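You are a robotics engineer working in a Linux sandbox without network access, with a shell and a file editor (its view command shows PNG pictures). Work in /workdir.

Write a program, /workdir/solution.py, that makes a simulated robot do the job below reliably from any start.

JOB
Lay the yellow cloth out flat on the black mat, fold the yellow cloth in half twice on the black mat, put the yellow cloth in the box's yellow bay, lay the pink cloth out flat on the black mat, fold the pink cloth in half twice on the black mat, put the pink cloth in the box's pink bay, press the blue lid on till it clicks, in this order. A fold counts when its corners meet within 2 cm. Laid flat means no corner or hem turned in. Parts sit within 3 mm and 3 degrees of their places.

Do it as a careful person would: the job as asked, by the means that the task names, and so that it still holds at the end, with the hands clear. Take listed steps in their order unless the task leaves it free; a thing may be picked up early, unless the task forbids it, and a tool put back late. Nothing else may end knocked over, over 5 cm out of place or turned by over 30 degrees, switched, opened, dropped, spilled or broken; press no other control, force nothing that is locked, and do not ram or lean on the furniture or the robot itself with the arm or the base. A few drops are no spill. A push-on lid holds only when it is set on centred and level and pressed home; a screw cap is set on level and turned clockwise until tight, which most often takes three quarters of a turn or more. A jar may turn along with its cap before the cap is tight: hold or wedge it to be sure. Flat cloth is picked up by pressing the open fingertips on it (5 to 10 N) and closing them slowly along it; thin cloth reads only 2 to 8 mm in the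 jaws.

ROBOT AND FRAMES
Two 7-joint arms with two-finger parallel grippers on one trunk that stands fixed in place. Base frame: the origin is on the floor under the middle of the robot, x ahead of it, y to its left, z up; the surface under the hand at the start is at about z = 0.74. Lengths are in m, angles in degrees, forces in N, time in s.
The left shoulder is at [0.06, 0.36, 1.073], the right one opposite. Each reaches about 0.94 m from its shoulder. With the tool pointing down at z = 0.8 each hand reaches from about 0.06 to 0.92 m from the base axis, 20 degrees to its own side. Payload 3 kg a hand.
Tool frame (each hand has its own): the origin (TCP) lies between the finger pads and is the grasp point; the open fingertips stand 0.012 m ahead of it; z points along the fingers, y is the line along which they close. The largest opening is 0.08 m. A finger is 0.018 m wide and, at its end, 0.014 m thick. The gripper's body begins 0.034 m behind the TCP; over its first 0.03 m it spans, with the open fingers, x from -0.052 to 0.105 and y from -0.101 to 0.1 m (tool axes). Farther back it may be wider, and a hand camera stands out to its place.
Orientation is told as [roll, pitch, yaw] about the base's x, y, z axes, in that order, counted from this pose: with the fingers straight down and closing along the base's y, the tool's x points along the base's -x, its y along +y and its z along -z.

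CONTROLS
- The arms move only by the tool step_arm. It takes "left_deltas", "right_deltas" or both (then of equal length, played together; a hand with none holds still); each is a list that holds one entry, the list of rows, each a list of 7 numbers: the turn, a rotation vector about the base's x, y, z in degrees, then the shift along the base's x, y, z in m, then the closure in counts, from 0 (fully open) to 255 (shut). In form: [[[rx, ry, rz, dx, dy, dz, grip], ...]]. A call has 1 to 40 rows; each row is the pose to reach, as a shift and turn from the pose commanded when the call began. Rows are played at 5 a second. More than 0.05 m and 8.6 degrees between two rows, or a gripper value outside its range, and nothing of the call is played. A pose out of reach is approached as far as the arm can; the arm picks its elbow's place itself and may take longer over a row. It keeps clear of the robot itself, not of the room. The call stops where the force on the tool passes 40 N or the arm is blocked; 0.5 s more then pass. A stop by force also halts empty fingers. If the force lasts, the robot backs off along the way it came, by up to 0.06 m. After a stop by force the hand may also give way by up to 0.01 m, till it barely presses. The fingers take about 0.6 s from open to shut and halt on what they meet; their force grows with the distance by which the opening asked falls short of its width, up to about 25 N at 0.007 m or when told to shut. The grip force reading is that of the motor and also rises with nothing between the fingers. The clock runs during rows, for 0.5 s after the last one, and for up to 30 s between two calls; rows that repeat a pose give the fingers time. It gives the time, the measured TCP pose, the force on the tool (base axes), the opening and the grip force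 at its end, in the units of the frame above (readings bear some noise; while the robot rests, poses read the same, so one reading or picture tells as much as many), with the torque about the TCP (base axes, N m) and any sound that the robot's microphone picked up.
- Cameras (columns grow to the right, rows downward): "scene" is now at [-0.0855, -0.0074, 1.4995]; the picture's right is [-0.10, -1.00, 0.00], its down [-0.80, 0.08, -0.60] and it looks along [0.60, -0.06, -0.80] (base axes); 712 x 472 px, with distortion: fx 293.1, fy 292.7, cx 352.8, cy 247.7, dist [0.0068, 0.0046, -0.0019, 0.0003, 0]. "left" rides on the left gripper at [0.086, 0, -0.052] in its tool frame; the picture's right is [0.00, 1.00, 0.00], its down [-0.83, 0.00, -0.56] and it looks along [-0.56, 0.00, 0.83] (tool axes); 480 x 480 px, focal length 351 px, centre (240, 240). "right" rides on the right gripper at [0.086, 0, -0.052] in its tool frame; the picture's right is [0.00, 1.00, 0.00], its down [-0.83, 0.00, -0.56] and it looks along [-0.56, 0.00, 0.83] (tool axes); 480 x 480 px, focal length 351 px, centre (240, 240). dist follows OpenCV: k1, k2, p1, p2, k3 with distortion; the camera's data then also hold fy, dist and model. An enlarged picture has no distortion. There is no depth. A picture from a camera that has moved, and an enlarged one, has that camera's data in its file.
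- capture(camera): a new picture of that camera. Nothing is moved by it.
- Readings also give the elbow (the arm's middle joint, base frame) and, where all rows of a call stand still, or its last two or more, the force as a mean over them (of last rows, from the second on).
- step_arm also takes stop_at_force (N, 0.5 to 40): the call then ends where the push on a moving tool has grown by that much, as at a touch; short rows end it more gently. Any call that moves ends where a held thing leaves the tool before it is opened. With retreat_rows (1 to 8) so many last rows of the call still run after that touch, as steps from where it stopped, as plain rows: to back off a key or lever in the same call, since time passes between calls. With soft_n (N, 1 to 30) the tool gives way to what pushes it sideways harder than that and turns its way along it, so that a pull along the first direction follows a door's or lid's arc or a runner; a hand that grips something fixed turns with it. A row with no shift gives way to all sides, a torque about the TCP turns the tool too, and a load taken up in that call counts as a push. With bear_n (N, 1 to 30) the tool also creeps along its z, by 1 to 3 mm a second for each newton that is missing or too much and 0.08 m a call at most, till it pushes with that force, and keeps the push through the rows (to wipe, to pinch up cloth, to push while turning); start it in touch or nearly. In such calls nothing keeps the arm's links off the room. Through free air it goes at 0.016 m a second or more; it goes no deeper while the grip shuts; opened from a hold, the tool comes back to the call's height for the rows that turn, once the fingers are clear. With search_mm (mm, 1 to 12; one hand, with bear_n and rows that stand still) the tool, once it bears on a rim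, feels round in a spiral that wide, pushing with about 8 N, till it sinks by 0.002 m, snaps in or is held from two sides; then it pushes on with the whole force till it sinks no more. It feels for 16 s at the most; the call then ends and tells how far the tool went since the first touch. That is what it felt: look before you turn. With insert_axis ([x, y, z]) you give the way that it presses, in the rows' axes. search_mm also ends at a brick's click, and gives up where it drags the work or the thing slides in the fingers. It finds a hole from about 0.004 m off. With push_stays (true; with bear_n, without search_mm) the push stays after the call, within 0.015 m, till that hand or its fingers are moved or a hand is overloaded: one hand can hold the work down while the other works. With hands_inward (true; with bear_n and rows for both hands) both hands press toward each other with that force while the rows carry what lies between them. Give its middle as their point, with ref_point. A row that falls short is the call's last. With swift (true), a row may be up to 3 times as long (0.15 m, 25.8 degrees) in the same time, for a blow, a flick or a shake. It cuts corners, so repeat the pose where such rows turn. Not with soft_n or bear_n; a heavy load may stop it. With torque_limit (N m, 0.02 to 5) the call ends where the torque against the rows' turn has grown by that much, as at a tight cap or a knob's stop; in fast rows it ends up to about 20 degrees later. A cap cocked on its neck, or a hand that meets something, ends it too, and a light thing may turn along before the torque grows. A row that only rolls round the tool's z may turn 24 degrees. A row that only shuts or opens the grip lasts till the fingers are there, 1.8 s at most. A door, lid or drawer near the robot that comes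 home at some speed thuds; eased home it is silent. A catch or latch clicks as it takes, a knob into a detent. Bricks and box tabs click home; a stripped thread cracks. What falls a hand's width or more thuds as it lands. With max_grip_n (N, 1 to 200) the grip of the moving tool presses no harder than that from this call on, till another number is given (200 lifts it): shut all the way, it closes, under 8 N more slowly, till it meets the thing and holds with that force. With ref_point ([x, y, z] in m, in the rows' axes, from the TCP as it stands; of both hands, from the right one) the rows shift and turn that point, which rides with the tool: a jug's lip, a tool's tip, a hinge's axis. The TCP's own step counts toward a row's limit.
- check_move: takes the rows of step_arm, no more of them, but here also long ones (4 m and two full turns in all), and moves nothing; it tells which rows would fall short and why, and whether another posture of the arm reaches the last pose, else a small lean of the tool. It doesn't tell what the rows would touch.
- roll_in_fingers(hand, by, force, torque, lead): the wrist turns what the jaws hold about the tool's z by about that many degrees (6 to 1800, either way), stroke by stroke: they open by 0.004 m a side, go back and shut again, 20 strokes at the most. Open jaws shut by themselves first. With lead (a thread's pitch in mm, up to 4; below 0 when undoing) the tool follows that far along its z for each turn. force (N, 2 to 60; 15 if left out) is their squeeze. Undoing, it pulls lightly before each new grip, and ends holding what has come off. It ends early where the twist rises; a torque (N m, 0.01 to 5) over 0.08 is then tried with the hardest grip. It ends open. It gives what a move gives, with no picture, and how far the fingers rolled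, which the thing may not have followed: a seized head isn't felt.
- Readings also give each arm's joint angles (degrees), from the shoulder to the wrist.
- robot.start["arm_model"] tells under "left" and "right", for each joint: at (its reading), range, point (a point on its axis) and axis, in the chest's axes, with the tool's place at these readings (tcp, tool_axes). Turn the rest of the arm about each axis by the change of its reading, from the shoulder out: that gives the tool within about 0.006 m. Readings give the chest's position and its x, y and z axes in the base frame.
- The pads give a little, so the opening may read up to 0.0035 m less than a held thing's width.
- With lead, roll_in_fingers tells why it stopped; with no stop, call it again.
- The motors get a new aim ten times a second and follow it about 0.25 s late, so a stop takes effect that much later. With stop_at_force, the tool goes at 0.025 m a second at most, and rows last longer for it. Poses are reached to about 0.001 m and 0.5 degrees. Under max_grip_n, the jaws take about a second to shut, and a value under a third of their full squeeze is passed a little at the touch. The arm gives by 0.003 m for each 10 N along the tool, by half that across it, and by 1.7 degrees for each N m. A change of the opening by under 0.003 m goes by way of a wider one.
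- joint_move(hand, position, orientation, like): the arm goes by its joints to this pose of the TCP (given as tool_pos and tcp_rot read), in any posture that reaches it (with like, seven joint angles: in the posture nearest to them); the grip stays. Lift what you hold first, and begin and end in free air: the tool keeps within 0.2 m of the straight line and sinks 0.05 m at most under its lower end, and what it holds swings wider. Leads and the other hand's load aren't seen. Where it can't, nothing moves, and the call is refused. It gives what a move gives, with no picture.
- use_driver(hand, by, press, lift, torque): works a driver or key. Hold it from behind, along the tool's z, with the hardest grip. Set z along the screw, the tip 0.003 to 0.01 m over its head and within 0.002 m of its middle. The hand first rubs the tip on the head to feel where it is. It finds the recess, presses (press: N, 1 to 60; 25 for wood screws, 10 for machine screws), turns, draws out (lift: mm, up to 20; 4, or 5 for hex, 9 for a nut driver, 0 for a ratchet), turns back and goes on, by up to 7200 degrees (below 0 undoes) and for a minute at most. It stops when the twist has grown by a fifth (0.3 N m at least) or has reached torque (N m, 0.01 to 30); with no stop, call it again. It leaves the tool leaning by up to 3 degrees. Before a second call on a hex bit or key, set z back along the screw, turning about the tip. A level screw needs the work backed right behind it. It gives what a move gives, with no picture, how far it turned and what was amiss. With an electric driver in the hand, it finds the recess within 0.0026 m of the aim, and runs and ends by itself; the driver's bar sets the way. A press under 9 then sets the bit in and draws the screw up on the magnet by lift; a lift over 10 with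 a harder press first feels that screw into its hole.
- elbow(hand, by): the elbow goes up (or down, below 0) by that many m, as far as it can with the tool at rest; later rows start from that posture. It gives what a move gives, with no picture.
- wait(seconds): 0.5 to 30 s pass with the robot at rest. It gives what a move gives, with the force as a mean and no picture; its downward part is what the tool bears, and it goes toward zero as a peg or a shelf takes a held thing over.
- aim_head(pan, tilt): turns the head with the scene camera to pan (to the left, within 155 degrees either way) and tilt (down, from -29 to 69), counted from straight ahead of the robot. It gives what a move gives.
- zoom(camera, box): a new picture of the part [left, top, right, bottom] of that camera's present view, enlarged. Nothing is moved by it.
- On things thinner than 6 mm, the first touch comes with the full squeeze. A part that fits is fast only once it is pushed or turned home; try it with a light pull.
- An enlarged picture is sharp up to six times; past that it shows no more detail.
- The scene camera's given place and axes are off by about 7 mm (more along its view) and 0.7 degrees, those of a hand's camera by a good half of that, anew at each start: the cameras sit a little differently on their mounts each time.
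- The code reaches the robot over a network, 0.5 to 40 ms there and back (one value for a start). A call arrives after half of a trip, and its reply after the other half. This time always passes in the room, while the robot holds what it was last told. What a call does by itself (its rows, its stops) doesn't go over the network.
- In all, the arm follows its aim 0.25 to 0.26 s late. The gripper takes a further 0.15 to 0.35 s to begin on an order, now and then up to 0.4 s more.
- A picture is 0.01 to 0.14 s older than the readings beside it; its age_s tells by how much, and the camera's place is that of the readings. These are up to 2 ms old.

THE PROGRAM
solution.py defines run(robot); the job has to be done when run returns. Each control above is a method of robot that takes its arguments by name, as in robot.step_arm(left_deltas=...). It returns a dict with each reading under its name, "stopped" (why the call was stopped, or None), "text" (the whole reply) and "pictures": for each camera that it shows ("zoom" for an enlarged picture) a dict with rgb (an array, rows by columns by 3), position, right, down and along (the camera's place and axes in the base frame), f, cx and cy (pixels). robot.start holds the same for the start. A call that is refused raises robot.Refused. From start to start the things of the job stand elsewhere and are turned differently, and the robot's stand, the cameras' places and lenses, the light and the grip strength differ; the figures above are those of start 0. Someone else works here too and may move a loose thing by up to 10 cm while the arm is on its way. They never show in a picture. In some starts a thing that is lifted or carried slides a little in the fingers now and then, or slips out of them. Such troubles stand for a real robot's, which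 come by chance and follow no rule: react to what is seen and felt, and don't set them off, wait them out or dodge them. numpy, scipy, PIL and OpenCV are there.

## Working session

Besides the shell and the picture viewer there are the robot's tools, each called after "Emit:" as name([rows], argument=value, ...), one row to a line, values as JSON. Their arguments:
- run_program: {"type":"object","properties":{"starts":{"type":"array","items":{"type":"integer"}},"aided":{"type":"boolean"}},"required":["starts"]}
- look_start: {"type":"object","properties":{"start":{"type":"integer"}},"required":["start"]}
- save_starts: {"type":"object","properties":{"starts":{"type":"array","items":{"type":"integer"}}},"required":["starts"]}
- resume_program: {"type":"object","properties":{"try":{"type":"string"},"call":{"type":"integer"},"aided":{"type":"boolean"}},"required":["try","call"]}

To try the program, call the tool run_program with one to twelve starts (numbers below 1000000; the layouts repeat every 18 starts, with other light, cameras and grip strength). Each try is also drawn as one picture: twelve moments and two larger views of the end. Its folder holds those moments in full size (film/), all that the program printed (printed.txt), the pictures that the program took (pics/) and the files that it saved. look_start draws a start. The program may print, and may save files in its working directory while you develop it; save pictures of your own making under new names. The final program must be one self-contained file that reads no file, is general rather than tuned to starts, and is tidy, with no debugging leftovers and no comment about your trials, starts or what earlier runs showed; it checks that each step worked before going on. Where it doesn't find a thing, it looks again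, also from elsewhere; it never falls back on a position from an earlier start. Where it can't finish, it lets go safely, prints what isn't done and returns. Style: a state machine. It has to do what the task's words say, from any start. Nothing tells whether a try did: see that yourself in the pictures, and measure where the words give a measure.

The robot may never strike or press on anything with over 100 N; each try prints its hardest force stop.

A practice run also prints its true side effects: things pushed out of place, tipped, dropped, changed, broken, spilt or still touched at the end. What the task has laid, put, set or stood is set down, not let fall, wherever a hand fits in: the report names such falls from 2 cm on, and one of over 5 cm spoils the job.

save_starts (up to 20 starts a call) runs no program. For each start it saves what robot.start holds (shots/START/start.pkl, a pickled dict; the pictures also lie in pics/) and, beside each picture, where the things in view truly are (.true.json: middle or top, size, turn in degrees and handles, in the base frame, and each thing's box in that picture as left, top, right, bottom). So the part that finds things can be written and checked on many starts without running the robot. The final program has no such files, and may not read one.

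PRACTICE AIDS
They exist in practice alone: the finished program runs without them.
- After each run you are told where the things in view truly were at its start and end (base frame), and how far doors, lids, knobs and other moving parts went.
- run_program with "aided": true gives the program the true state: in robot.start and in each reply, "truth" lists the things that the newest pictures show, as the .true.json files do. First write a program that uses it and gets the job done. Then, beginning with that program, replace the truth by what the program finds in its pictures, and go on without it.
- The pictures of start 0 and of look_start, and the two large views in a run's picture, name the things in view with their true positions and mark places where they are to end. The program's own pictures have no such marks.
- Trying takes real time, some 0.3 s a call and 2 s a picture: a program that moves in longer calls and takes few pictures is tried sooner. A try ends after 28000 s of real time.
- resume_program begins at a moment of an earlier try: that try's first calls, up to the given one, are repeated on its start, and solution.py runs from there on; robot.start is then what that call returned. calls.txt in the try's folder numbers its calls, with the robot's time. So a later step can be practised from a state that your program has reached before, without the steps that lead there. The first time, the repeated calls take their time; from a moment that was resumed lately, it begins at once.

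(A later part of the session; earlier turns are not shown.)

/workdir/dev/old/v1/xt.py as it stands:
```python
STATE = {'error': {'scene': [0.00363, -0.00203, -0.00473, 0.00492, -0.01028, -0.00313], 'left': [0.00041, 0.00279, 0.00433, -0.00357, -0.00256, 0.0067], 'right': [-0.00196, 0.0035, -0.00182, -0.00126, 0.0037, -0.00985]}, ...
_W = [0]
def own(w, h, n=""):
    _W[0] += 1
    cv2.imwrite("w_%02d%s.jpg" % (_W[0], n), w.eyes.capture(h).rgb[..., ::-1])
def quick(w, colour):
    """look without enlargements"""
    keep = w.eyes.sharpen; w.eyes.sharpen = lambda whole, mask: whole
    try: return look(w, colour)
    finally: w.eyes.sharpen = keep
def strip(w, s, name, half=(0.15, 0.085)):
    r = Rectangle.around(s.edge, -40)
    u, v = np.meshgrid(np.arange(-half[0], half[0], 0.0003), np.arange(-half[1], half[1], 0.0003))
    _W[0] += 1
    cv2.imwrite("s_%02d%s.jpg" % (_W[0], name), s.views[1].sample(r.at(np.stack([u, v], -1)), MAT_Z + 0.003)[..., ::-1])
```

```bash
cd /workdir/dev; cat p5_hands.py
```

```text
# ---------------------------------------------------------------- getting about and looking

class Explorer:
    """Moves through free air and finds the things of the job."""

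    def __init__(self, robot):
        self.robot = robot
        self.arms, self.eyes = Arms(robot), Eyes(robot)
        self.table = None

    def go_to(self, goals, rest=0):
        """Move through free air; a hand without a goal stands aside."""
        arms = self.arms
        low = {h: arms.shifted(h, dz=max(0.835 - arms.aim[h][2], 0.0)) for h in HANDS}
        goals = {h: goals[h] if h in goals else parked(h) for h in HANDS}
        if max(dist(goals[h][:3], arms.aim[h][:3]) + dist(goals[h][3:], arms.aim[h][3:]) / 300 for h in HANDS) > 0.006:
            rise = [low] if min(arms.aim[h][2] for h in HANDS) < 0.82 else []
            arms.travel(ways_of(rise + route(low, goals)), rest)

    def pictures_from(self, stance):
        """The hand cameras' views from these poses, with the fingers open."""
        self.arms.gap = {h: OPEN for h in HANDS}
        self.go_to(stance, rest=2)
        return [self.eyes.capture(hand) for hand in stance]

    def look_down(self, place, z, yaw=0.0):
        """The right hand's view of a place from high above it."""
        eye = np.array([*place, z + 0.36])
        return self.pictures_from({"right": vantage("right", eye, [*place, z], wrap(yaw, 180))})[0]

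    def views_around(self):
        """Views of the table from ever new places."""
        self.go_to({}, rest=2)
        yield self.eyes.capture("scene")
        for x, y in itertools.product((0.5, 0.75), (0.35, 0.0, -0.35)):
            hand = "left" if y >= 0 else "right"
            eye = np.array([x - 0.05, y + SIDE[hand] * 0.08, 1.2])
            yield self.pictures_from({hand: vantage(hand, eye, [x, y, TABLE_Z])})[0]
        self.go_to({})
        for pan in (30, -30, 0):
            self.robot.aim_head(pan=pan, tilt=52)
            yield self.eyes.capture("scene")

    def search(self, name, spot, inspect, hint=None):
        """What `inspect` makes of the hinted place, or else of a place that `spot` finds in a wider view."""
        guesses = itertools.chain([hint], map(spot, self.views_around()))
        for guess in guesses:
            found = None if guess is None else inspect(guess)
            if found is not None:
                return found
        raise Mishap(f"the {name} is not in sight")

    def find_mat(self):
        """The mat, measured from five places that also calibrate the cameras."""
        def inspect(mat):
            (x, y), target = mat.centre, [*mat.centre, MAT_Z]
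            self.go_to({})
            views = [self.eyes.zoom_on(self.eyes.capture("scene"), with_height(mat.corners(0.04), MAT_Z))]
            views += self.pictures_from({h: aimed([min(x - 0.02, 0.58), y + SIDE[h] * 0.26, MAT_Z + 0.36], target,
                                                  -SIDE[h] * 90) for h in HANDS})
            views += self.pictures_from(side_by_side(mat.centre))
            return calibrate(self.eyes, views, mat)

        return self.search("black mat", spot_mat, inspect)

    def find_box(self, hint=None):
        def inspect(guess):
            view = self.look_down(guess.centre, RIM_Z, guess.yaw)
            guess = spot_box(view)
            if guess is None:
                return None
            fine = self.eyes.zoom_on(view, with_height(guess.corners(0.02), RIM_Z))
            trace("save", "box", dict(whole=view, fine=fine))  # DEV
            return fit_outline(fine, guess, RIM_Z, bright_line, (0.014, 0.004))

        return self.search("box", spot_box, inspect, hint)

    def find_lid(self, z, hint=None):
        """The lid, whose plate lies at about this height."""
        def inspect(guess):
            view = self.look_down(guess.centre, z, guess.yaw)
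            guess = spot_lid(view)
            trace("save", "lid", dict(whole=view))  # DEV
            return None if guess is None else fit_outline(view, guess, z, end_of_blue, (0.02, 0.004))

        return self.search("lid", spot_lid, inspect, hint)

    def find_cloth(self, colour, hint=None):
        sight = self.search(f"{colour} cloth", lambda view: spot_cloth(view, colour),
                            lambda place: self.look_at(colour, place), hint)
        self.table.clutter = sight.clutter()
        return sight

    def look_at(self, colour, place):
        """The cloth near a place, seen from two sides; None if it is not wholly in view."""
        aside = place[1] - self.table.mat.centre[1]
        if abs(aside) < 0.15:
            stances = [side_by_side(place)]
        else:
            hand = "left" if aside > 0 else "right"
            stances = [{hand: vantage(hand, np.array([place[0], place[1] + dy, MAT_Z + 0.34]), [*place, MAT_Z])}
                       for dy in (-0.1, 0.1)]
        views = []
        for stance in stances:
            for whole in self.pictures_from(stance):
                mask = cloth_mask(whole, colour, (whole.eye[2] - MAT_Z) / whole.focal[0])
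                if mask is None or mask.sum() < 2000 or mask.sum() > mask[2:-2, 2:-2].sum():
                    return None
                views.append(self.eyes.sharpen(whole, mask))
        trace("save", "sight", dict(views=views, colour=colour, mat=self.table.mat, box=self.table.box))  # DEV
        return Sight(views, colour)


def side_by_side(place):
    """Poses from which both hands look at a place between them."""
    return {h: aimed([min(place[0], 0.52), place[1] + SIDE[h] * 0.14, MAT_Z + 0.38], [*place, MAT_Z]) for h in HANDS}


# ---------------------------------------------------------------- handling a cloth

CLOTH_GRIP_N = 9
PRESS_N = 5
FOLD_GAP = 0.034
BARED = (0.0068, 0.0105)
HEM_CLEARANCE = 0.0105
SPINE_LEAN = 22
BEND_ALLOWANCE = 0.003
FINGERTIPS = (130, 200, 350, 420)
LANDING_LEAN = 16
FIRST_FOLD_YAW = 50
SECOND_FOLD_YAW = -45


class ClothHandler(Explorer):
    """Pinches, spreads, folds and stows a cloth."""

    def set_jaws(self, gaps):
        self.arms.set_gap(gaps, max_grip_n=CLOTH_GRIP_N if self.holding() else 200)

    def holding(self):
        return [h for h in HANDS if self.arms.gap[h] == 0 and self.arms.width(h) > 0.001]

    # ---- taking hold and letting go

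    def touch_down(self, hands, push=PRESS_N):
        arms = self.arms
        for _ in range(4):
            arms.play({h: [arms.aim[h]] * 3 for h in hands}, bear_n=push)
            if all(arms.force(h)[2] > push / 3 for h in hands):
                return

    def set_fingertips(self, poses, push=PRESS_N):
        self.arms.move({h: [drawn_back(p, d) for d in (0.024, 0.012, 0.005)] for h, p in poses.items()})
        self.touch_down(poses, push)

    def work_jaws(self, hands, gap, push=PRESS_N):
        """Close or open the fingers while their tips press on the cloth."""
        arms = self.arms
        for _ in range(4):
            if arms.play({h: [arms.aim[h]] for h in hands}, {h: [gap] for h in hands},
                         bear_n=push, max_grip_n=CLOTH_GRIP_N * push / PRESS_N):
                break

    def close_on_cloth(self, hands):
        """Close the pressed fingertips along the cloth, and lift a little to feel what stays in them."""
        arms = self.arms
        self.work_jaws(hands, 0.0)
        trace("widths", [arms.width(h) for h in hands])  # DEV
        thick = [h for h in hands if arms.width(h) > 0.006]
        if thick:
            arms.play({h: [arms.aim[h]] * 5 for h in thick}, bear_n=2, max_grip_n=2 * CLOTH_GRIP_N)
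            trace("widths+", [arms.width(h) for h in hands])  # DEV
        lifted = {h: arms.shifted(h, dz=0.012) for h in hands}
        arms.move(lifted, rest=2) or arms.move(lifted, rest=2)
        trace("lifted", [arms.width(h) for h in hands])  # DEV

    def pinch(self, poses, gaps, deeper):
        """Pinch the cloth up at these poses; a hand that comes up empty tries once more, shifted by `deeper`."""
        arms = self.arms
        self.set_jaws(gaps)
        self.go_to({h: above(p, 0.075) for h, p in poses.items()})
        self.set_fingertips(poses)
        self.close_on_cloth(poses)
        empty = [h for h in poses if h not in self.holding()]
        if empty:
            again = {h: poses[h] + [*deeper[h], 0, 0, 0, 0] for h in empty}
            arms.move({h: above(again[h], 0.04) for h in empty})
            self.set_jaws({h: gaps[h] + 0.008 for h in empty})
            self.set_fingertips(again)
            self.close_on_cloth(empty)
        if any(h not in self.holding() for h in poses):
            raise Mishap("a pinch came up empty")

    def carry(self, stages, **options):
        """Move through these stages with the cloth in hand."""
        arms, hands = self.arms, list(stages[0])
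        for _ in range(3):
            done = arms.move(ways_of(stages), **options)
            if any(h not in self.holding() for h in hands):
                raise Mishap("the cloth slipped from a hand")
            if done:
                return
            stages = stages[int(np.argmin([dist(s[hands[0]][:3], arms.aim[hands[0]][:3]) for s in stages])):]
        raise Mishap(arms.reply["stopped"] or "a pose was out of reach")

    def release(self, hands, gap=0.036):
        arms = self.arms
        arms.set_gap({h: gap for h in hands})
        arms.move({h: [arms.shifted(h, dz=0.015), arms.shifted(h, dz=0.08)] for h in hands})

    def put_down(self):
        """After a mishap: lay whatever cloth is still held on the mat, let go and rise."""
        arms, hands = self.arms, self.holding()
        if hands and max(arms.aim[h][2] for h in hands) > PINCH_Z + 0.03:
            for h in set(HANDS) - set(hands):
                arms.move({h: [arms.shifted(h, dz=0.05), parked(h)]})
            middle = np.mean([arms.aim[h][:2] for h in hands], 0)
            way = unit(np.mean([SHOULDER[h][:2] for h in hands], 0) - self.table.mat.centre)
            top = 1.09 if len(hands) == 1 else 1.0
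            for place, z in ((middle, top), (self.table.mat.centre - 0.18 * way, top),
                             (self.table.mat.centre + 0.13 * way, PINCH_Z + 0.008)):
                shift = place - np.mean([arms.aim[h][:2] for h in hands], 0)
                stage = {h: within_reach(h, pose(arms.aim[h][:2] + shift, z, arms.aim[h][5])) for h in hands}
                arms.move(stage) or arms.move(stage)
        arms.set_gap({h: max(arms.gap[h], 0.036) for h in HANDS})
        arms.move({h: arms.shifted(h, dz=max(0.86 - arms.aim[h][2], 0.0)) for h in HANDS})

    # ---- laying flat

    def shake(self, hands, heights):
        arms = self.arms
        arms.play({h: [arms.shifted(h, dz=dz) for dz in heights] for h in hands}, swift=True)

    def drag(self, hand, grip, tip):
        """Lift the cloth by one tip and trail it across the mat."""
        _, hang, laid = self.table.plan_trail(hand, grip.yaw, tip.out)
        self.pinch({hand: pose(grip.xy, PINCH_Z, grip.yaw)}, {hand: grip.gap}, {hand: -0.012 * tip.out})
        lifted = within_reach(hand, pose(grip.xy * 0.8 + hang[:2] * 0.2, 1.05, grip.yaw))
        self.carry([{hand: lifted}, {hand: hang}], step=0.07, turn=16, swift=True)
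        self.shake([hand], (0.07, -0.03, 0.07, -0.03, 0.07, 0, 0, 0))
        self.carry([{hand: above(laid, 0.008)}, {hand: laid}])
        self.release([hand])

    def stretch(self, pair, limit=0.31):
        """Draw the hands apart till the cloth is taut between them."""
        arms = self.arms
        line = arms.aim["left"][:3] - arms.aim["right"][:3]
        grow = unit(line) * (limit - np.linalg.norm(line)) / 2
        arms.move({h: arms.shifted(h, *(SIDE[h] * grow)) for h in HANDS}, step=0.01, stop_at_force=1.5)
        pair.span = dist(arms.aim["left"][:2], arms.aim["right"][:2]) - 0.003
        trace("span", pair.span)  # DEV
        if len(self.holding()) < 2:
            raise Mishap("the cloth slipped from a hand")

    def spread(self, pair, way, body, gentle):
        """Lift the cloth by two tips, stretch it, shake it out and trail it along the mat."""
        table, grips, yaw = self.table, pair.grips, self.table.mat.yaw
        forward = way * direction(yaw)
        end = table.landing_for(pair, way)
        self.pinch(pair.pinches(), {h: grips[h].gap for h in HANDS},
                   {h: 0.01 * unit(body - grips[h].xy) for h in HANDS})
        pair.span -= 0.003
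        self.carry(pair.swing(end - TRAIL * forward, yaw, (0.1, 0.27)))
        self.stretch(pair)
        wider = table.landing_for(pair, way)
        end = table.mat.at([0.03 * way, 0.03]) if wider is None else wider
        if not gentle:
            self.carry([pair.at(end - TRAIL * forward, yaw, 0.27)])
            self.shake(HANDS, (0.06, -0.02, 0.06, -0.02, 0.04, 0, 0))
        last = [pair.at(end + forward * ahead, yaw, height) for ahead, height in ((0.012, 0.035), (0.0, 0.008))]
        self.carry([pair.at(end - TRAIL * forward, yaw, 0.245),
                    *({h: leaned(p, forward, LANDING_LEAN) for h, p in stage.items()} for stage in last)])
        self.release(HANDS)

    def slide(self, first, last, gap=0.0, push=4):
        """Press the fingertips on the cloth and draw it along."""
        arms = self.arms
        self.set_jaws({h: gap for h in first})
        self.go_to({h: above(p, 0.06) for h, p in first.items()})
        self.set_fingertips(first, push)
        for _ in range(3):
            if arms.move({h: above(p, arms.aim[h][2] - p[2]) for h, p in last.items()}, step=0.008, bear_n=push):
                break
        arms.move({h: [arms.shifted(h, dz=0.015), arms.shifted(h, dz=0.07)] for h in first})

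    # ---- folding

    def hover(self, poses, gap):
        self.set_jaws({h: gap for h in poses})
        self.go_to({h: above(p, 0.075) for h, p in poses.items()})

    def pinch_up_ridge(self, poses, gap, ahead):
        """Gather the cloth on a line across it; where a pinch is empty or jammed, try again a little aside."""
        arms = self.arms
        for along in (0.002, -0.004, 0.002, 0.0):
            self.set_fingertips(poses)
            self.work_jaws(poses, 0.0)
            trace("ridge", [arms.width(h) for h in poses])  # DEV
            inward = {h: 0.002 * (arms.width(h) < 0.001) for h in poses}
            poses = {h: p + [*(along * ahead - SIDE[h] * inward[h] * perp(ahead)), 0, 0, 0, 0]
                     for h, p in poses.items() if not 0.001 < arms.width(h) < 0.009}
            if not poses:
                return
            self.work_jaws(poses, gap)
        raise Mishap("the cloth's middle could not be pinched up")

    def hang_fold(self, pair, centre, yaw, way, run_up):
        """Lift the pinched middle line so that the cloth's halves hang, and trail them down on the mat."""
        arms, half = self.arms, CLOTH_SIZE / 2
        forward = way * direction(yaw)
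        crease = centre + forward * half / 2
        self.carry([pair.at(pair.centre, pair.yaw, half + 0.015)], step=0.03)
        trace("hang", self)  # DEV
        self.carry(pair.swing(crease - forward * (half + run_up), yaw, (half + 0.015,) * 2)[1:], rest=3)
        self.carry([pair.at(crease - forward * short, yaw, height)
                    for short, height in ((run_up - 0.04, 0.028), (0.008, 0.016), (0.006, 0.008))], step=0.025)
        arms.set_gap({h: 0.03 for h in HANDS})
        arms.move({h: [arms.shifted(h, *(forward * ahead), up) for ahead, up in ((0.008, 0.012), (0.015, 0.08))]
                   for h in HANDS})

    def fold_square(self, sight):
        """Halve the flat cloth; the strip comes to lie aslant, with its open side to the left."""
        left, right = sight.side_middles(0)
        across = unit(left - right)
        pair = Pair({"left": Grip(left - across * 0.012), "right": Grip(right + across * 0.012)})
        self.hover(pair.pinches(), FOLD_GAP)
        self.pinch_up_ridge(pair.pinches(), FOLD_GAP, direction(pair.yaw))
        self.hang_fold(pair, self.table.mat.centre + [0, 0.008], FIRST_FOLD_YAW, -1, run_up=0.06)

    def bare_lower_hem(self, colour, hem, inward):
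        """Shift the middle of the strip's upper hem till the fingertips have just room on the lower layer."""
        yaw, extra = wrap(heading(inward), about=-90), 0.0
        for _ in range(6):
            whole = self.pictures_from({"left": aimed([*(hem - inward * 0.04), MAT_Z + 0.17], [*hem, MAT_Z], yaw)})[0]
            close = self.eyes.zoom_on(whole, with_height(Rectangle(hem, yaw, (0.06, 0.09)).corners(), MAT_Z))
            upper, square, bared = bared_hem(close, colour, hem, inward)
            hem = upper - inward * bared
            trace("bared", bared, round(wrap(heading(square) - yaw), 1))  # DEV
            if BARED[0] < bared < BARED[1]:
                return upper, square
            push = np.mean(BARED) - bared + (extra if bared < BARED[0] else 0.0)
            extra += 0.0015
            first, last = ({"left": trailing(upper + inward * (0.004 + d), yaw, inward, 10)} for d in (0.0, push))
            self.slide(first, last, gap=FOLD_GAP)
        raise Mishap("the strip's lower hem does not come free")

    def pinch_up_lower_hem(self, colour, p, push):
        """Gather the strip's open side with the left hand; whether the lower layer came up with it."""
        arms = self.arms
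        self.set_fingertips({"left": p}, push)
        self.work_jaws(["left"], 0.0, push)
        trace("hem width", arms.width("left")); trace("own", self, "left")  # DEV
        arms.move({"left": arms.shifted("left", dz=0.015)}, rest=2)
        trace("lifted", arms.width("left")); trace("own", self, "left")  # DEV
        if "left" in self.holding() and not hem_left_lying(self.eyes.zoom("left", FINGERTIPS), colour):
            return True
        arms.move({"left": above(p, 0.005)})
        self.touch_down(["left"])
        self.work_jaws(["left"], FOLD_GAP)
        return False

    def fold_strip(self, sight):
        """Halve the strip; the packet comes to lie with this fold toward the box."""
        hem, spine = sight.side_middles(FIRST_FOLD_YAW - 90)
        inward = unit(spine - hem)
        spare = -BEND_ALLOWANCE * perp(inward)
        for push in (PRESS_N, 1.5 * PRESS_N, 1.5 * PRESS_N, 1.5 * PRESS_N):
            upper, square = self.bare_lower_hem(sight.colour, hem + spare, inward)
            pair = Pair({"left": Grip(upper - square * HEM_CLEARANCE), "right": Grip(spine - inward * 0.012 + spare)},
                        {"left": wrap(heading(square) - heading(inward)), "right": 0.0}, {"left": 0.0, "right": SPINE_LEAN})
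            poses = pair.pinches()
            self.hover(poses, FOLD_GAP)
            if self.pinch_up_lower_hem(sight.colour, poses["left"], push):
                self.pinch_up_ridge({"right": poses["right"]}, FOLD_GAP, direction(pair.yaw))
                self.hang_fold(pair, self.table.mat.centre + [0.005, 0.01], SECOND_FOLD_YAW, 1, run_up=0.095)
                return
        raise Mishap("the strip's lower layer could not be pinched up")

    # ---- stowing

    def scoop(self, point, out, yaw, reach=0.028, clear=0.005):
        """Hold the packet down with one finger while the other sweeps in under its edge."""
        arms, gap, push = self.arms, reach + clear, 6
        p = leaned(pose(point - out * (reach - clear) / 2, PINCH_Z + 0.004, yaw), -out, 3)
        self.set_jaws({"right": gap})
        self.go_to({"right": above(p, 0.07)})
        self.set_fingertips({"right": p}, push)
        start = arms.aim["right"]
        for _ in range(3):
            gaps = [g for g in np.linspace(gap, 0, 7)[1:] if g < arms.width("right") - 0.002] or [0.0]
            rows = [start + [*(-out * (gap - g) / 2), 0, 0, 0, 0] for g in gaps]
            if arms.play({"right": rows}, {"right": gaps}, bear_n=push, max_grip_n=2 * CLOTH_GRIP_N):
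                break
        arms.play({"right": [arms.aim["right"]] * 2})
        trace("scooped", arms.width("right"))  # DEV
        if "right" not in self.holding():
            raise Mishap("the packet's edge was missed")

    def stow(self, sight, colour):
        """Draw the packet by the middle of its last fold over the box's wall and into the bay."""
        arms = self.arms
        packet = Rectangle.around(sight.edge, SECOND_FOLD_YAW)
        out = packet.axes[0]
        self.scoop(sight.edge_toward(packet.centre, out), out, wrap(heading(out) + 90, 180))
        self.carry([{"right": p} for p in self.table.plan_stow(arms.aim["right"], out, colour)], step=0.025)
        arms.set_gap({"right": 0.02})
        arms.move({"right": [arms.shifted("right", dz=0.015), arms.shifted("right", dz=0.08)]})

    def fetch(self, sight):
        """Pinch the cloth up wherever there is room for the fingers, and bring it to the mat."""
        arms, box = self.arms, self.table.box
        inside = -np.min([bay_of(box, colour).outside(sight.cells) for colour in BAY_PLACE], 0)
        room = np.maximum(box.outside(sight.cells), inside)
        depth = sight.grid.read(ndimage.distance_transform_edt(sight.cover), sight.cells) * sight.grid.cell
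        place = sight.cells[np.argmax(np.minimum(room, 0.045) * 3 + np.minimum(depth, 0.04))]
        hand = "left" if place[1] > self.table.mat.centre[1] else "right"
        p = within_reach(hand, pose(place, PINCH_Z, wrap(box.yaw, 180)))
        self.set_jaws({hand: PINCH_GAP})
        self.go_to({hand: above(p, 0.1)})
        arms.move({hand: above(p, -0.004)}, step=0.02, stop_at_force=3)
        self.touch_down([hand])
        self.close_on_cloth([hand])
        self.put_down()


# ---------------------------------------------------------------- handling the lid

HANDLE_GAP = 0.06
HANDLE_WIDTH = (0.015, 0.026)
CARRY_Z = 0.82
LID_PRESS_N = 30


class LidHandler(Explorer):
    """Takes the lid by its handle and presses it on the box."""

    def holds_lid(self):
        return self.arms.gap["right"] == 0 and HANDLE_WIDTH[0] < self.arms.width("right") < HANDLE_WIDTH[1]

    def take_lid(self, lid):
        arms = self.arms
        grasp = pose(lid.centre, PLATE_Z + TIP, wrap(lid.yaw, 180))
        arms.set_gap({"right": HANDLE_GAP}, max_grip_n=200)
        self.go_to({"right": above(grasp, 0.12)}, rest=2)
        if not lies_at(self.eyes.capture("right"), lid):
            raise Mishap("the lid has been moved")
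        arms.go({"right": above(grasp, 0.07 if self.table.box.outside(lid.centre) < 0.08 else 0.035)})
        arms.move({"right": above(grasp, -0.008)}, step=0.01, stop_at_force=3)
        arms.move({"right": arms.shifted("right", dz=0.003)})
        arms.play({"right": [arms.aim["right"]] * 3}, {"right": [0.0] * 3})
        if not self.holds_lid():
            raise Mishap("the lid's handle was missed")

    def carry_lid(self, place, yaw):
        """Carry the lid just over the height of the box's rim and lower it till it touches."""
        arms = self.arms
        lifted = arms.shifted("right", dz=max(CARRY_Z - arms.aim["right"][2], 0.01))
        over = pose(place, CARRY_Z, wrap(yaw, 180))
        arms.go({"right": [lifted, over]}, step=0.03, rest=3)
        if not self.holds_lid():
            raise Mishap("the lid slipped from the hand")
        arms.move({"right": pose(place, PLATE_Z + TIP - 0.004, over[5])}, step=0.005, stop_at_force=6)

    def press_lid_on(self):
        """Set the lid on the box and feel it home; whether it clicked."""
        arms, box = self.arms, self.table.box
        arms.heard = ""
        self.carry_lid(box.centre, box.yaw)
        if arms.aim["right"][2] > RIM_Z + TIP:
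            arms.play({"right": [arms.aim["right"]] * 6}, bear_n=LID_PRESS_N, search_mm=3)
        trace("heard", arms.heard, arms.aim["right"])  # DEV
        return "snap" in arms.heard or "click" in arms.heard

    def leave_lid(self):
        arms = self.arms
        arms.set_gap({"right": HANDLE_GAP})
        arms.move({"right": arms.shifted("right", dz=0.06)})

    def lay_lid_aside(self):
        self.carry_lid(self.table.mat.centre, self.table.box.yaw)
        self.leave_lid()


class Worker(ClothHandler, LidHandler):
    """All the robot's skills."""
```

```bash
cd /workdir/dev; cat p8_run.py; cat xt.py; cat p0_dev.py
```

```text
# ---------------------------------------------------------------- the job

class Job:
    """The state machine: each state does one step, checks it and names the next state."""

    MOST_PASSES = {"survey": 3, "begin_cloth": 3, "flatten": 60, "fold_once": 8, "fold_again": 8, "stow": 6,
                   "close_box": 7, "finish": 3}

    def __init__(self, robot):
        self.robot = robot
        self.worker = Worker(robot)
        self.cloths = ["yellow", "pink"]
        self.closed = False
        self.passes = collections.Counter()
        self.sight = None
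        self.place = None
        self.lid = None
        self.tried = []
        self.slides = []

    def run(self, state="survey"):
        while state:
            self.passes[state] += 1
            if self.passes[state] > self.MOST_PASSES[state]:
                break
            try:
                trace("STATE", state, self.passes[state], "t", round(self.worker.arms.reply["time_s"]))  # DEV
                state = getattr(self, state)()
            except (Mishap, self.robot.Refused) as trouble:
                print(f"{state}: {trouble}")
                self.let_go()
                state = "flatten" if state in ("fold_once", "fold_again", "stow") else state
        self.report()

    def let_go(self):
        """Set down whatever is held and raise the hands."""
        worker, self.sight = self.worker, None
        try:
            if not self.cloths and worker.holds_lid():
                worker.lay_lid_aside()
            worker.put_down()
        except (Mishap, self.robot.Refused) as trouble:
            print(f"letting go: {trouble}")

    def report(self):
        undone = [f"folding the {colour} cloth and putting it in its bay" for colour in self.cloths]
        undone += [] if self.closed else ["pressing the lid on"]
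        print("Not done: " + "; ".join(undone) if undone else "Done: both cloths are folded and boxed, the lid is on.")

    def look(self, place=None):
        """Look at the cloth in work, first where it is expected."""
        self.sight = self.worker.find_cloth(self.cloths[0], self.worker.table.mat.centre if place is None else place)
        self.place = None
        trace("look", self.sight)  # DEV
        return self.sight

    # ---- the states

    def survey(self):
        worker = self.worker
        worker.table = Table(worker.find_mat(), None)
        worker.table.box = worker.find_box()
        trace("state", worker)  # DEV
        return "begin_cloth"

    def begin_cloth(self):
        self.tried, self.slides = [], []
        self.sight = self.worker.find_cloth(self.cloths[0])
        return "flatten"

    def flatten(self):
        """One move toward a flat cloth on the mat."""
        worker, table = self.worker, self.worker.table
        sight, self.sight = self.sight or self.look(self.place), None
        if is_flat(sight) and lies_on(table.mat, sight):
            self.sight, self.tried, self.slides = sight, [], []
            trace("img", "flat", draw_sight(sight))  # DEV
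            return "fold_once"
        self.place = sight.centre
        gaining = not self.slides or (len(self.slides) < 3 and sight.area > min(self.slides[-1] + 0.001, 0.061))
        slide = sight.area > 0.047 and gaining and choose_slide(table, sight)
        self.slides = self.slides + [sight.area] if slide else []
        if slide:
            trace("img", "slide", draw_sight(sight, [Grip(p[:2], p[5]) for poses in slide for p in poses.values()], gap=0.0))  # DEV
            self.tried = []
            worker.slide(*slide)
        elif table.box.outside(sight.cells).min() < -0.01:
            trace("img", "fetch", draw_sight(sight))  # DEV
            worker.fetch(sight)
        elif spread := choose_spread(table, sight, self.tried):
            trace("img", "spread", draw_sight(sight, list(spread[0].grips.values()), edges=list(sight.edges())))  # DEV
            self.tried = [grip.xy for grip in spread[0].grips.values()]
            worker.spread(*spread, sight.centre, gentle=sight.area > 0.048)
            self.tried = [worker.arms.aim[h][:2] for h in HANDS]
        elif drag := choose_drag(table, sight, self.tried):
            trace("img", "drag", draw_sight(sight, [drag[1]], edges=list(sight.edges())))  # DEV
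            self.tried = [drag[1].xy]
            worker.drag(*drag)
            self.tried = [worker.arms.aim[drag[0]][:2]]
        else:
            trace("img", "fetch", draw_sight(sight))  # DEV
            worker.fetch(sight)
        self.place = None
        return "flatten"

    def fold_once(self):
        self.worker.fold_square(self.sight)
        sight = self.look()
        trace("shape", "strip", sight)  # DEV
        return "fold_again" if is_strip(sight) and lies_on(self.worker.table.mat, sight) else "flatten"

    def fold_again(self):
        self.worker.fold_strip(self.sight)
        sight = self.look()
        trace("shape", "packet", sight)  # DEV
        return "stow" if is_packet(sight) and lies_on(self.worker.table.mat, sight) else "flatten"

    def stow(self):
        worker, colour = self.worker, self.cloths[0]
        trace("corner", worker, self.sight, Rectangle.around(self.sight.edge, SECOND_FOLD_YAW).corners()[1])  # DEV
        worker.table.box = worker.find_box(worker.table.box)
        worker.stow(self.sight, colour)
        worker.table.box = worker.find_box(worker.table.box)
        bay = bay_of(worker.table.box, colour)
        sight = self.look(bay.centre)
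        trace("shape", "bay", sight)  # DEV
        trace("corner", worker, sight, bay.at(-np.sign([BAY_PLACE[colour], -1]) * 0.06))  # DEV
        if bay.outside(sight.edge).max() > 0.004:
            return "flatten"
        self.cloths.pop(0)
        self.passes.clear()
        return "begin_cloth" if self.cloths else "close_box"

    def close_box(self):
        worker = self.worker
        worker.table.box = worker.find_box(worker.table.box)
        self.lid = worker.find_lid(PLATE_Z - 0.003, self.lid)
        worker.take_lid(self.lid)
        if not worker.press_lid_on():
            raise Mishap("the lid did not click")
        worker.leave_lid()
        return "finish"

    def finish(self):
        worker, box = self.worker, self.worker.table.box
        lid = worker.find_lid(HOME_PLATE_Z - 0.003, box)
        trace("lid off", lid.centre - box.centre, wrap(lid.yaw - box.yaw, 180))  # DEV
        worker.go_to({})
        self.closed = True
        return None


def run(robot):
    Job(robot).run()

S1 = {'error': {'scene': [0.00363, -0.00203, -0.00473, 0.00492, -0.01028, -0.00313], 'left': [0.00041, 0.00279, 0.00433, -0.00357, -0.00256, 0.0067], 'right': [-0.00196, 0.0035, -0.00182, -0.00126, 0.0037, -0.00985]}, 'mat': [0.544, 0.0705, 0.31], 'box': [0.555, -0.205, 0.0]}
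S0 = {'error': {'scene': [-0.0063, -0.00619, -0.00329, 0.01815, 0.00926, 0.01978], 'left': [-0.00043, -0.00214, 0.00124, -0.00494, -0.00038, -0.00154], 'right': [-0.0039, -0.0004, 0.00313, -0.00106, 0.00121, 0.0051]}, 'mat': [0.4454, 0.0194, -0.48], 'box': [0.455, -0.254, -0.49]}
S4 = {'error': {'scene': [0.00132, -0.00994, -0.00424, -0.0001, -0.00843, -0.00048], 'left': [0.00081, 0.00146, -6e-05, -0.00612, 0.00415, -0.00239], 'right': [-0.00317, -0.0028, 0.00219, 0.00191, 0.00336, 0.0007]}, 'mat': [0.6454, 0.069, 0.14], 'box': [0.655, -0.2058, 0.13]}
_W = [0]
def resume(robot, state, cloths):
    job = Job(robot); w = job.worker
    w.eyes.error = {k: np.array(v) for k, v in state["error"].items()}
    w.table = Table(Rectangle(state["mat"][:2], state["mat"][2], (MAT_SIZE, MAT_SIZE)), Rectangle(state["box"][:2], state["box"][2], BOX_SIZE))
    job.cloths = list(cloths)
    return job, w
def own(w, h, n=""):
    _W[0] += 1; _write("%02d_w%02d%s" % (_N[0], _W[0], n), w.eyes.capture(h).rgb)
def near_view(w, target, z=0.76, half=0.1):
    if not hasattr(w, "scene"): w.scene = w.eyes.capture("scene")
    _W[0] += 1; _write("%02d_w%02d" % (_N[0], _W[0]), w.eyes.zoom_on(w.scene, with_height(Rectangle(target, 0, (2 * half, 2 * half)).corners(), z)).rgb)
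def side_view(w, c, az, h="left", elev=25, d=0.2, half=0.075, z=0.748):
    eye = np.array([*(c + direction(az) * d * math.cos(math.radians(elev))), z + d * math.sin(math.radians(elev))])
    w.pictures_from({h: aimed(eye, [*c, z], wrap(az + 180, 360, -SIDE[h] * 45))})
    v = w.eyes.capture(h); v = w.eyes.zoom_on(v, with_height(np.array([c + perp(direction(az)) * half, c - perp(direction(az)) * half]), z))
    _W[0] += 1; _write("%02d_w%02d" % (_N[0], _W[0]), v.rgb[::-1, ::-1][120:360])
def tips_pic(w, n=""):
    _W[0] += 1; _write("%02d_w%02d%s" % (_N[0], _W[0], n), w.eyes.zoom("left", [150, 270, 330, 450]).rgb[:330])
def land(w, job, lean=22, back=0.10, tilt=0, views=True):
    arms = w.arms
    pair = Pair({h: Grip(arms.aim[h][:2]) for h in HANDS}, lean=lean)
    half = CLOTH_SIZE / 2; yaw = SECOND_FOLD_YAW; forward = direction(yaw); centre = w.table.mat.centre + [0.01, 0.0]
    w.carry([pair.at(pair.centre, pair.yaw, half + 0.015)], step=0.03); own(w, "left"); print("hang", [arms.width(h) for h in HANDS])
    start = centre - forward * (half / 2 + back)
    w.carry(pair.swing(start, yaw, (half + 0.015,) * 2)[1:], rest=3)
    w.carry([{h: leaned(p, -forward, tilt) for h, p in pair.at(centre + forward * (half / 2 - a), yaw, z).items()} for a, z in ((0.055, 0.03), (0.02, 0.018), (0.006, 0.008))], step=0.025)
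    own(w, "left")
    arms.set_gap({h: 0.03 for h in HANDS}); own(w, "left")
    arms.move({h: [arms.shifted(h, *(forward * 0.012), 0.012), arms.shifted(h, *(forward * 0.02), 0.08)] for h in HANDS})
    s = job.look(); trace("shape", "packet", s); print("call", w.arms.reply["time_s"])
    r = Rectangle.around(s.edge, SECOND_FOLD_YAW)
    if views: side_view(w, r.at([0, 0.06]), 45)


import pickle, time
_T0 = time.time()
_H = []; _N = [0]; _O = [0]
def _write(name, im):
    cv2.imwrite(name + ".jpg", im[..., ::-1], [cv2.IMWRITE_JPEG_QUALITY, 92])
def trace(kind, *a):
    if kind == "step":
        arms, opt = a; l = arms.reply
        print("   . t=%.1f r%.0f" % (l["time_s"], time.time() - _T0), *["%s %s %s F%s w%.4f g%.0f" % (h[0].upper(), np.round(l[h + "_tool_pos"], 3).tolist(), np.round(l[h + "_tcp_rot"]).astype(int).tolist(), np.round(l[h + "_contact_force"]).astype(int).tolist(), l[h + "_grip_width"], l[h + "_grip_force"]) for h in ("left", "right")], opt or "", ("STOP:" + l["stopped"][:150]) if l["stopped"] else "", *[s[:200] for s in l["text"].split("\n") if s and not s.startswith(("time_s", "left_", "right_", "chest", "head", "left joints", "right joints", "stopped in", "force stops", "stops so"))], flush=True)
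    elif kind == "calib":
        x, r, n = a
        print("calib mat", np.round(x[:4], 4), "rms %.2f" % np.sqrt(np.mean(np.minimum(r[:-18] ** 2, 4))), n, np.round(x[4:] * 1000, 1).tolist())
    elif kind == "state":
        w = a[0]; t = w.table
        print("RESTORE", repr(dict(error={k: v.round(5).tolist() for k, v in w.eyes.error.items()}, mat=[*t.mat.centre.round(4).tolist(), round(t.mat.yaw, 2)], box=[*t.box.centre.round(4).tolist(), round(t.box.yaw, 2)])))
    elif kind == "look":
        s = a[0]; r = s.rectangle
        print("   area %.4f %s yaw %.0f fill %.3f at %s" % (s.area, r.size.round(4), r.yaw, s.area / r.size.prod(), r.centre.round(3)))
    elif kind == "shape":
        name, s = a
        if name in ("strip", "notch"):
            r = Rectangle.around(s.edge, -40)
            u, v = np.meshgrid(np.arange(-0.15, 0.15, 0.0003), np.arange(0.085, -0.085, -0.0003))
            _write("%02d_%s" % (_N[0], name), s.views[0].sample(r.at(np.stack([u, v], -1)), MAT_Z + 0.003))
        else:
            _write("%02d_%s" % (_N[0], name), s.views[0 if name == "packet" else 1].from_above(Grid(s.centre, 0.1, 0.0003), MAT_Z + 0.006))
    elif kind == "hem":
        im = a[0].copy(); k = np.arange(0, len(im), 6)
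        im[k, a[1][k]] = (0, 255, 0); im[k, a[2][k]] = (0, 0, 255)
        im = cv2.resize(im.transpose(1, 0, 2), None, fx=2.5, fy=1, interpolation=cv2.INTER_NEAREST)
        cv2.putText(im, "%.3f" % a[3], (5, 200), 0, 0.6, (255, 255, 255), 1); _O[0] += 1; _H.append(im)
        if "DEVDIR" not in globals(): _write("%02d_hem%02d" % (_N[0], _O[0]), im)
    elif kind == "corner":
        w, s, c = a; out = unit(c - s.centre)
        h = "left" if s.centre[1] > w.table.mat.centre[1] - 0.1 else "right"
        v = w.pictures_from({h: vantage(h, np.array([*(c + out * 0.10), 0.97]), [*c, 0.748])})[0]
        z = w.eyes.zoom_on(v, with_height(Rectangle(c, 0, (0.09, 0.09)).corners(), 0.748))
        g = Grid(c - out * 0.012, 0.04, 0.00016); im = z.from_above(g, 0.748).copy()
        cv2.line(im, (10, 485), (10 + 125, 485), (0, 255, 0), 3)
        _write("%02d_corner" % _N[0], im)
    elif kind == "save":
        _N[0] += 1
        name = "%02d_%s" % (_N[0], a[0])
        def plain(o):
            if isinstance(o, View):
                d = dict(o.__dict__); d["rgb"] = cv2.imencode(".png", o.rgb)[1]; return ("View", d)
            if isinstance(o, Rectangle): return ("Rect", dict(o.__dict__))
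            if isinstance(o, (list, tuple)): return [plain(i) for i in o]
            if isinstance(o, dict): return {k: plain(v) for k, v in o.items()}
            return o
        pickle.dump(plain(a[1]), open(name + ".pkl", "wb")); print("saved", name, "real %.0f" % (time.time() - _T0))
    elif kind == "own":
        _O[0] += 1; cv2.imwrite("%02d_own%02d%s.jpg" % (_N[0], _O[0], a[1][0]), a[0].eyes.zoom(a[1], [130, 200, 350, 420]).rgb[..., ::-1])
    elif kind == "hang":
        if a[0].arms.aim["left"][1] - a[0].arms.aim["right"][1] < 0.14: _write("%02d_hang" % _N[0], a[0].eyes.zoom("left", [90, 30, 390, 330]).rgb)
    elif kind == "img":
        print("  ", a[0], _N[0]); _write("%02d_%s" % (_N[0], a[0]), a[1])
    else:
        print(kind, *[np.round(i, 4).tolist() if isinstance(i, (np.ndarray, float)) else i for i in a], flush=True)
```

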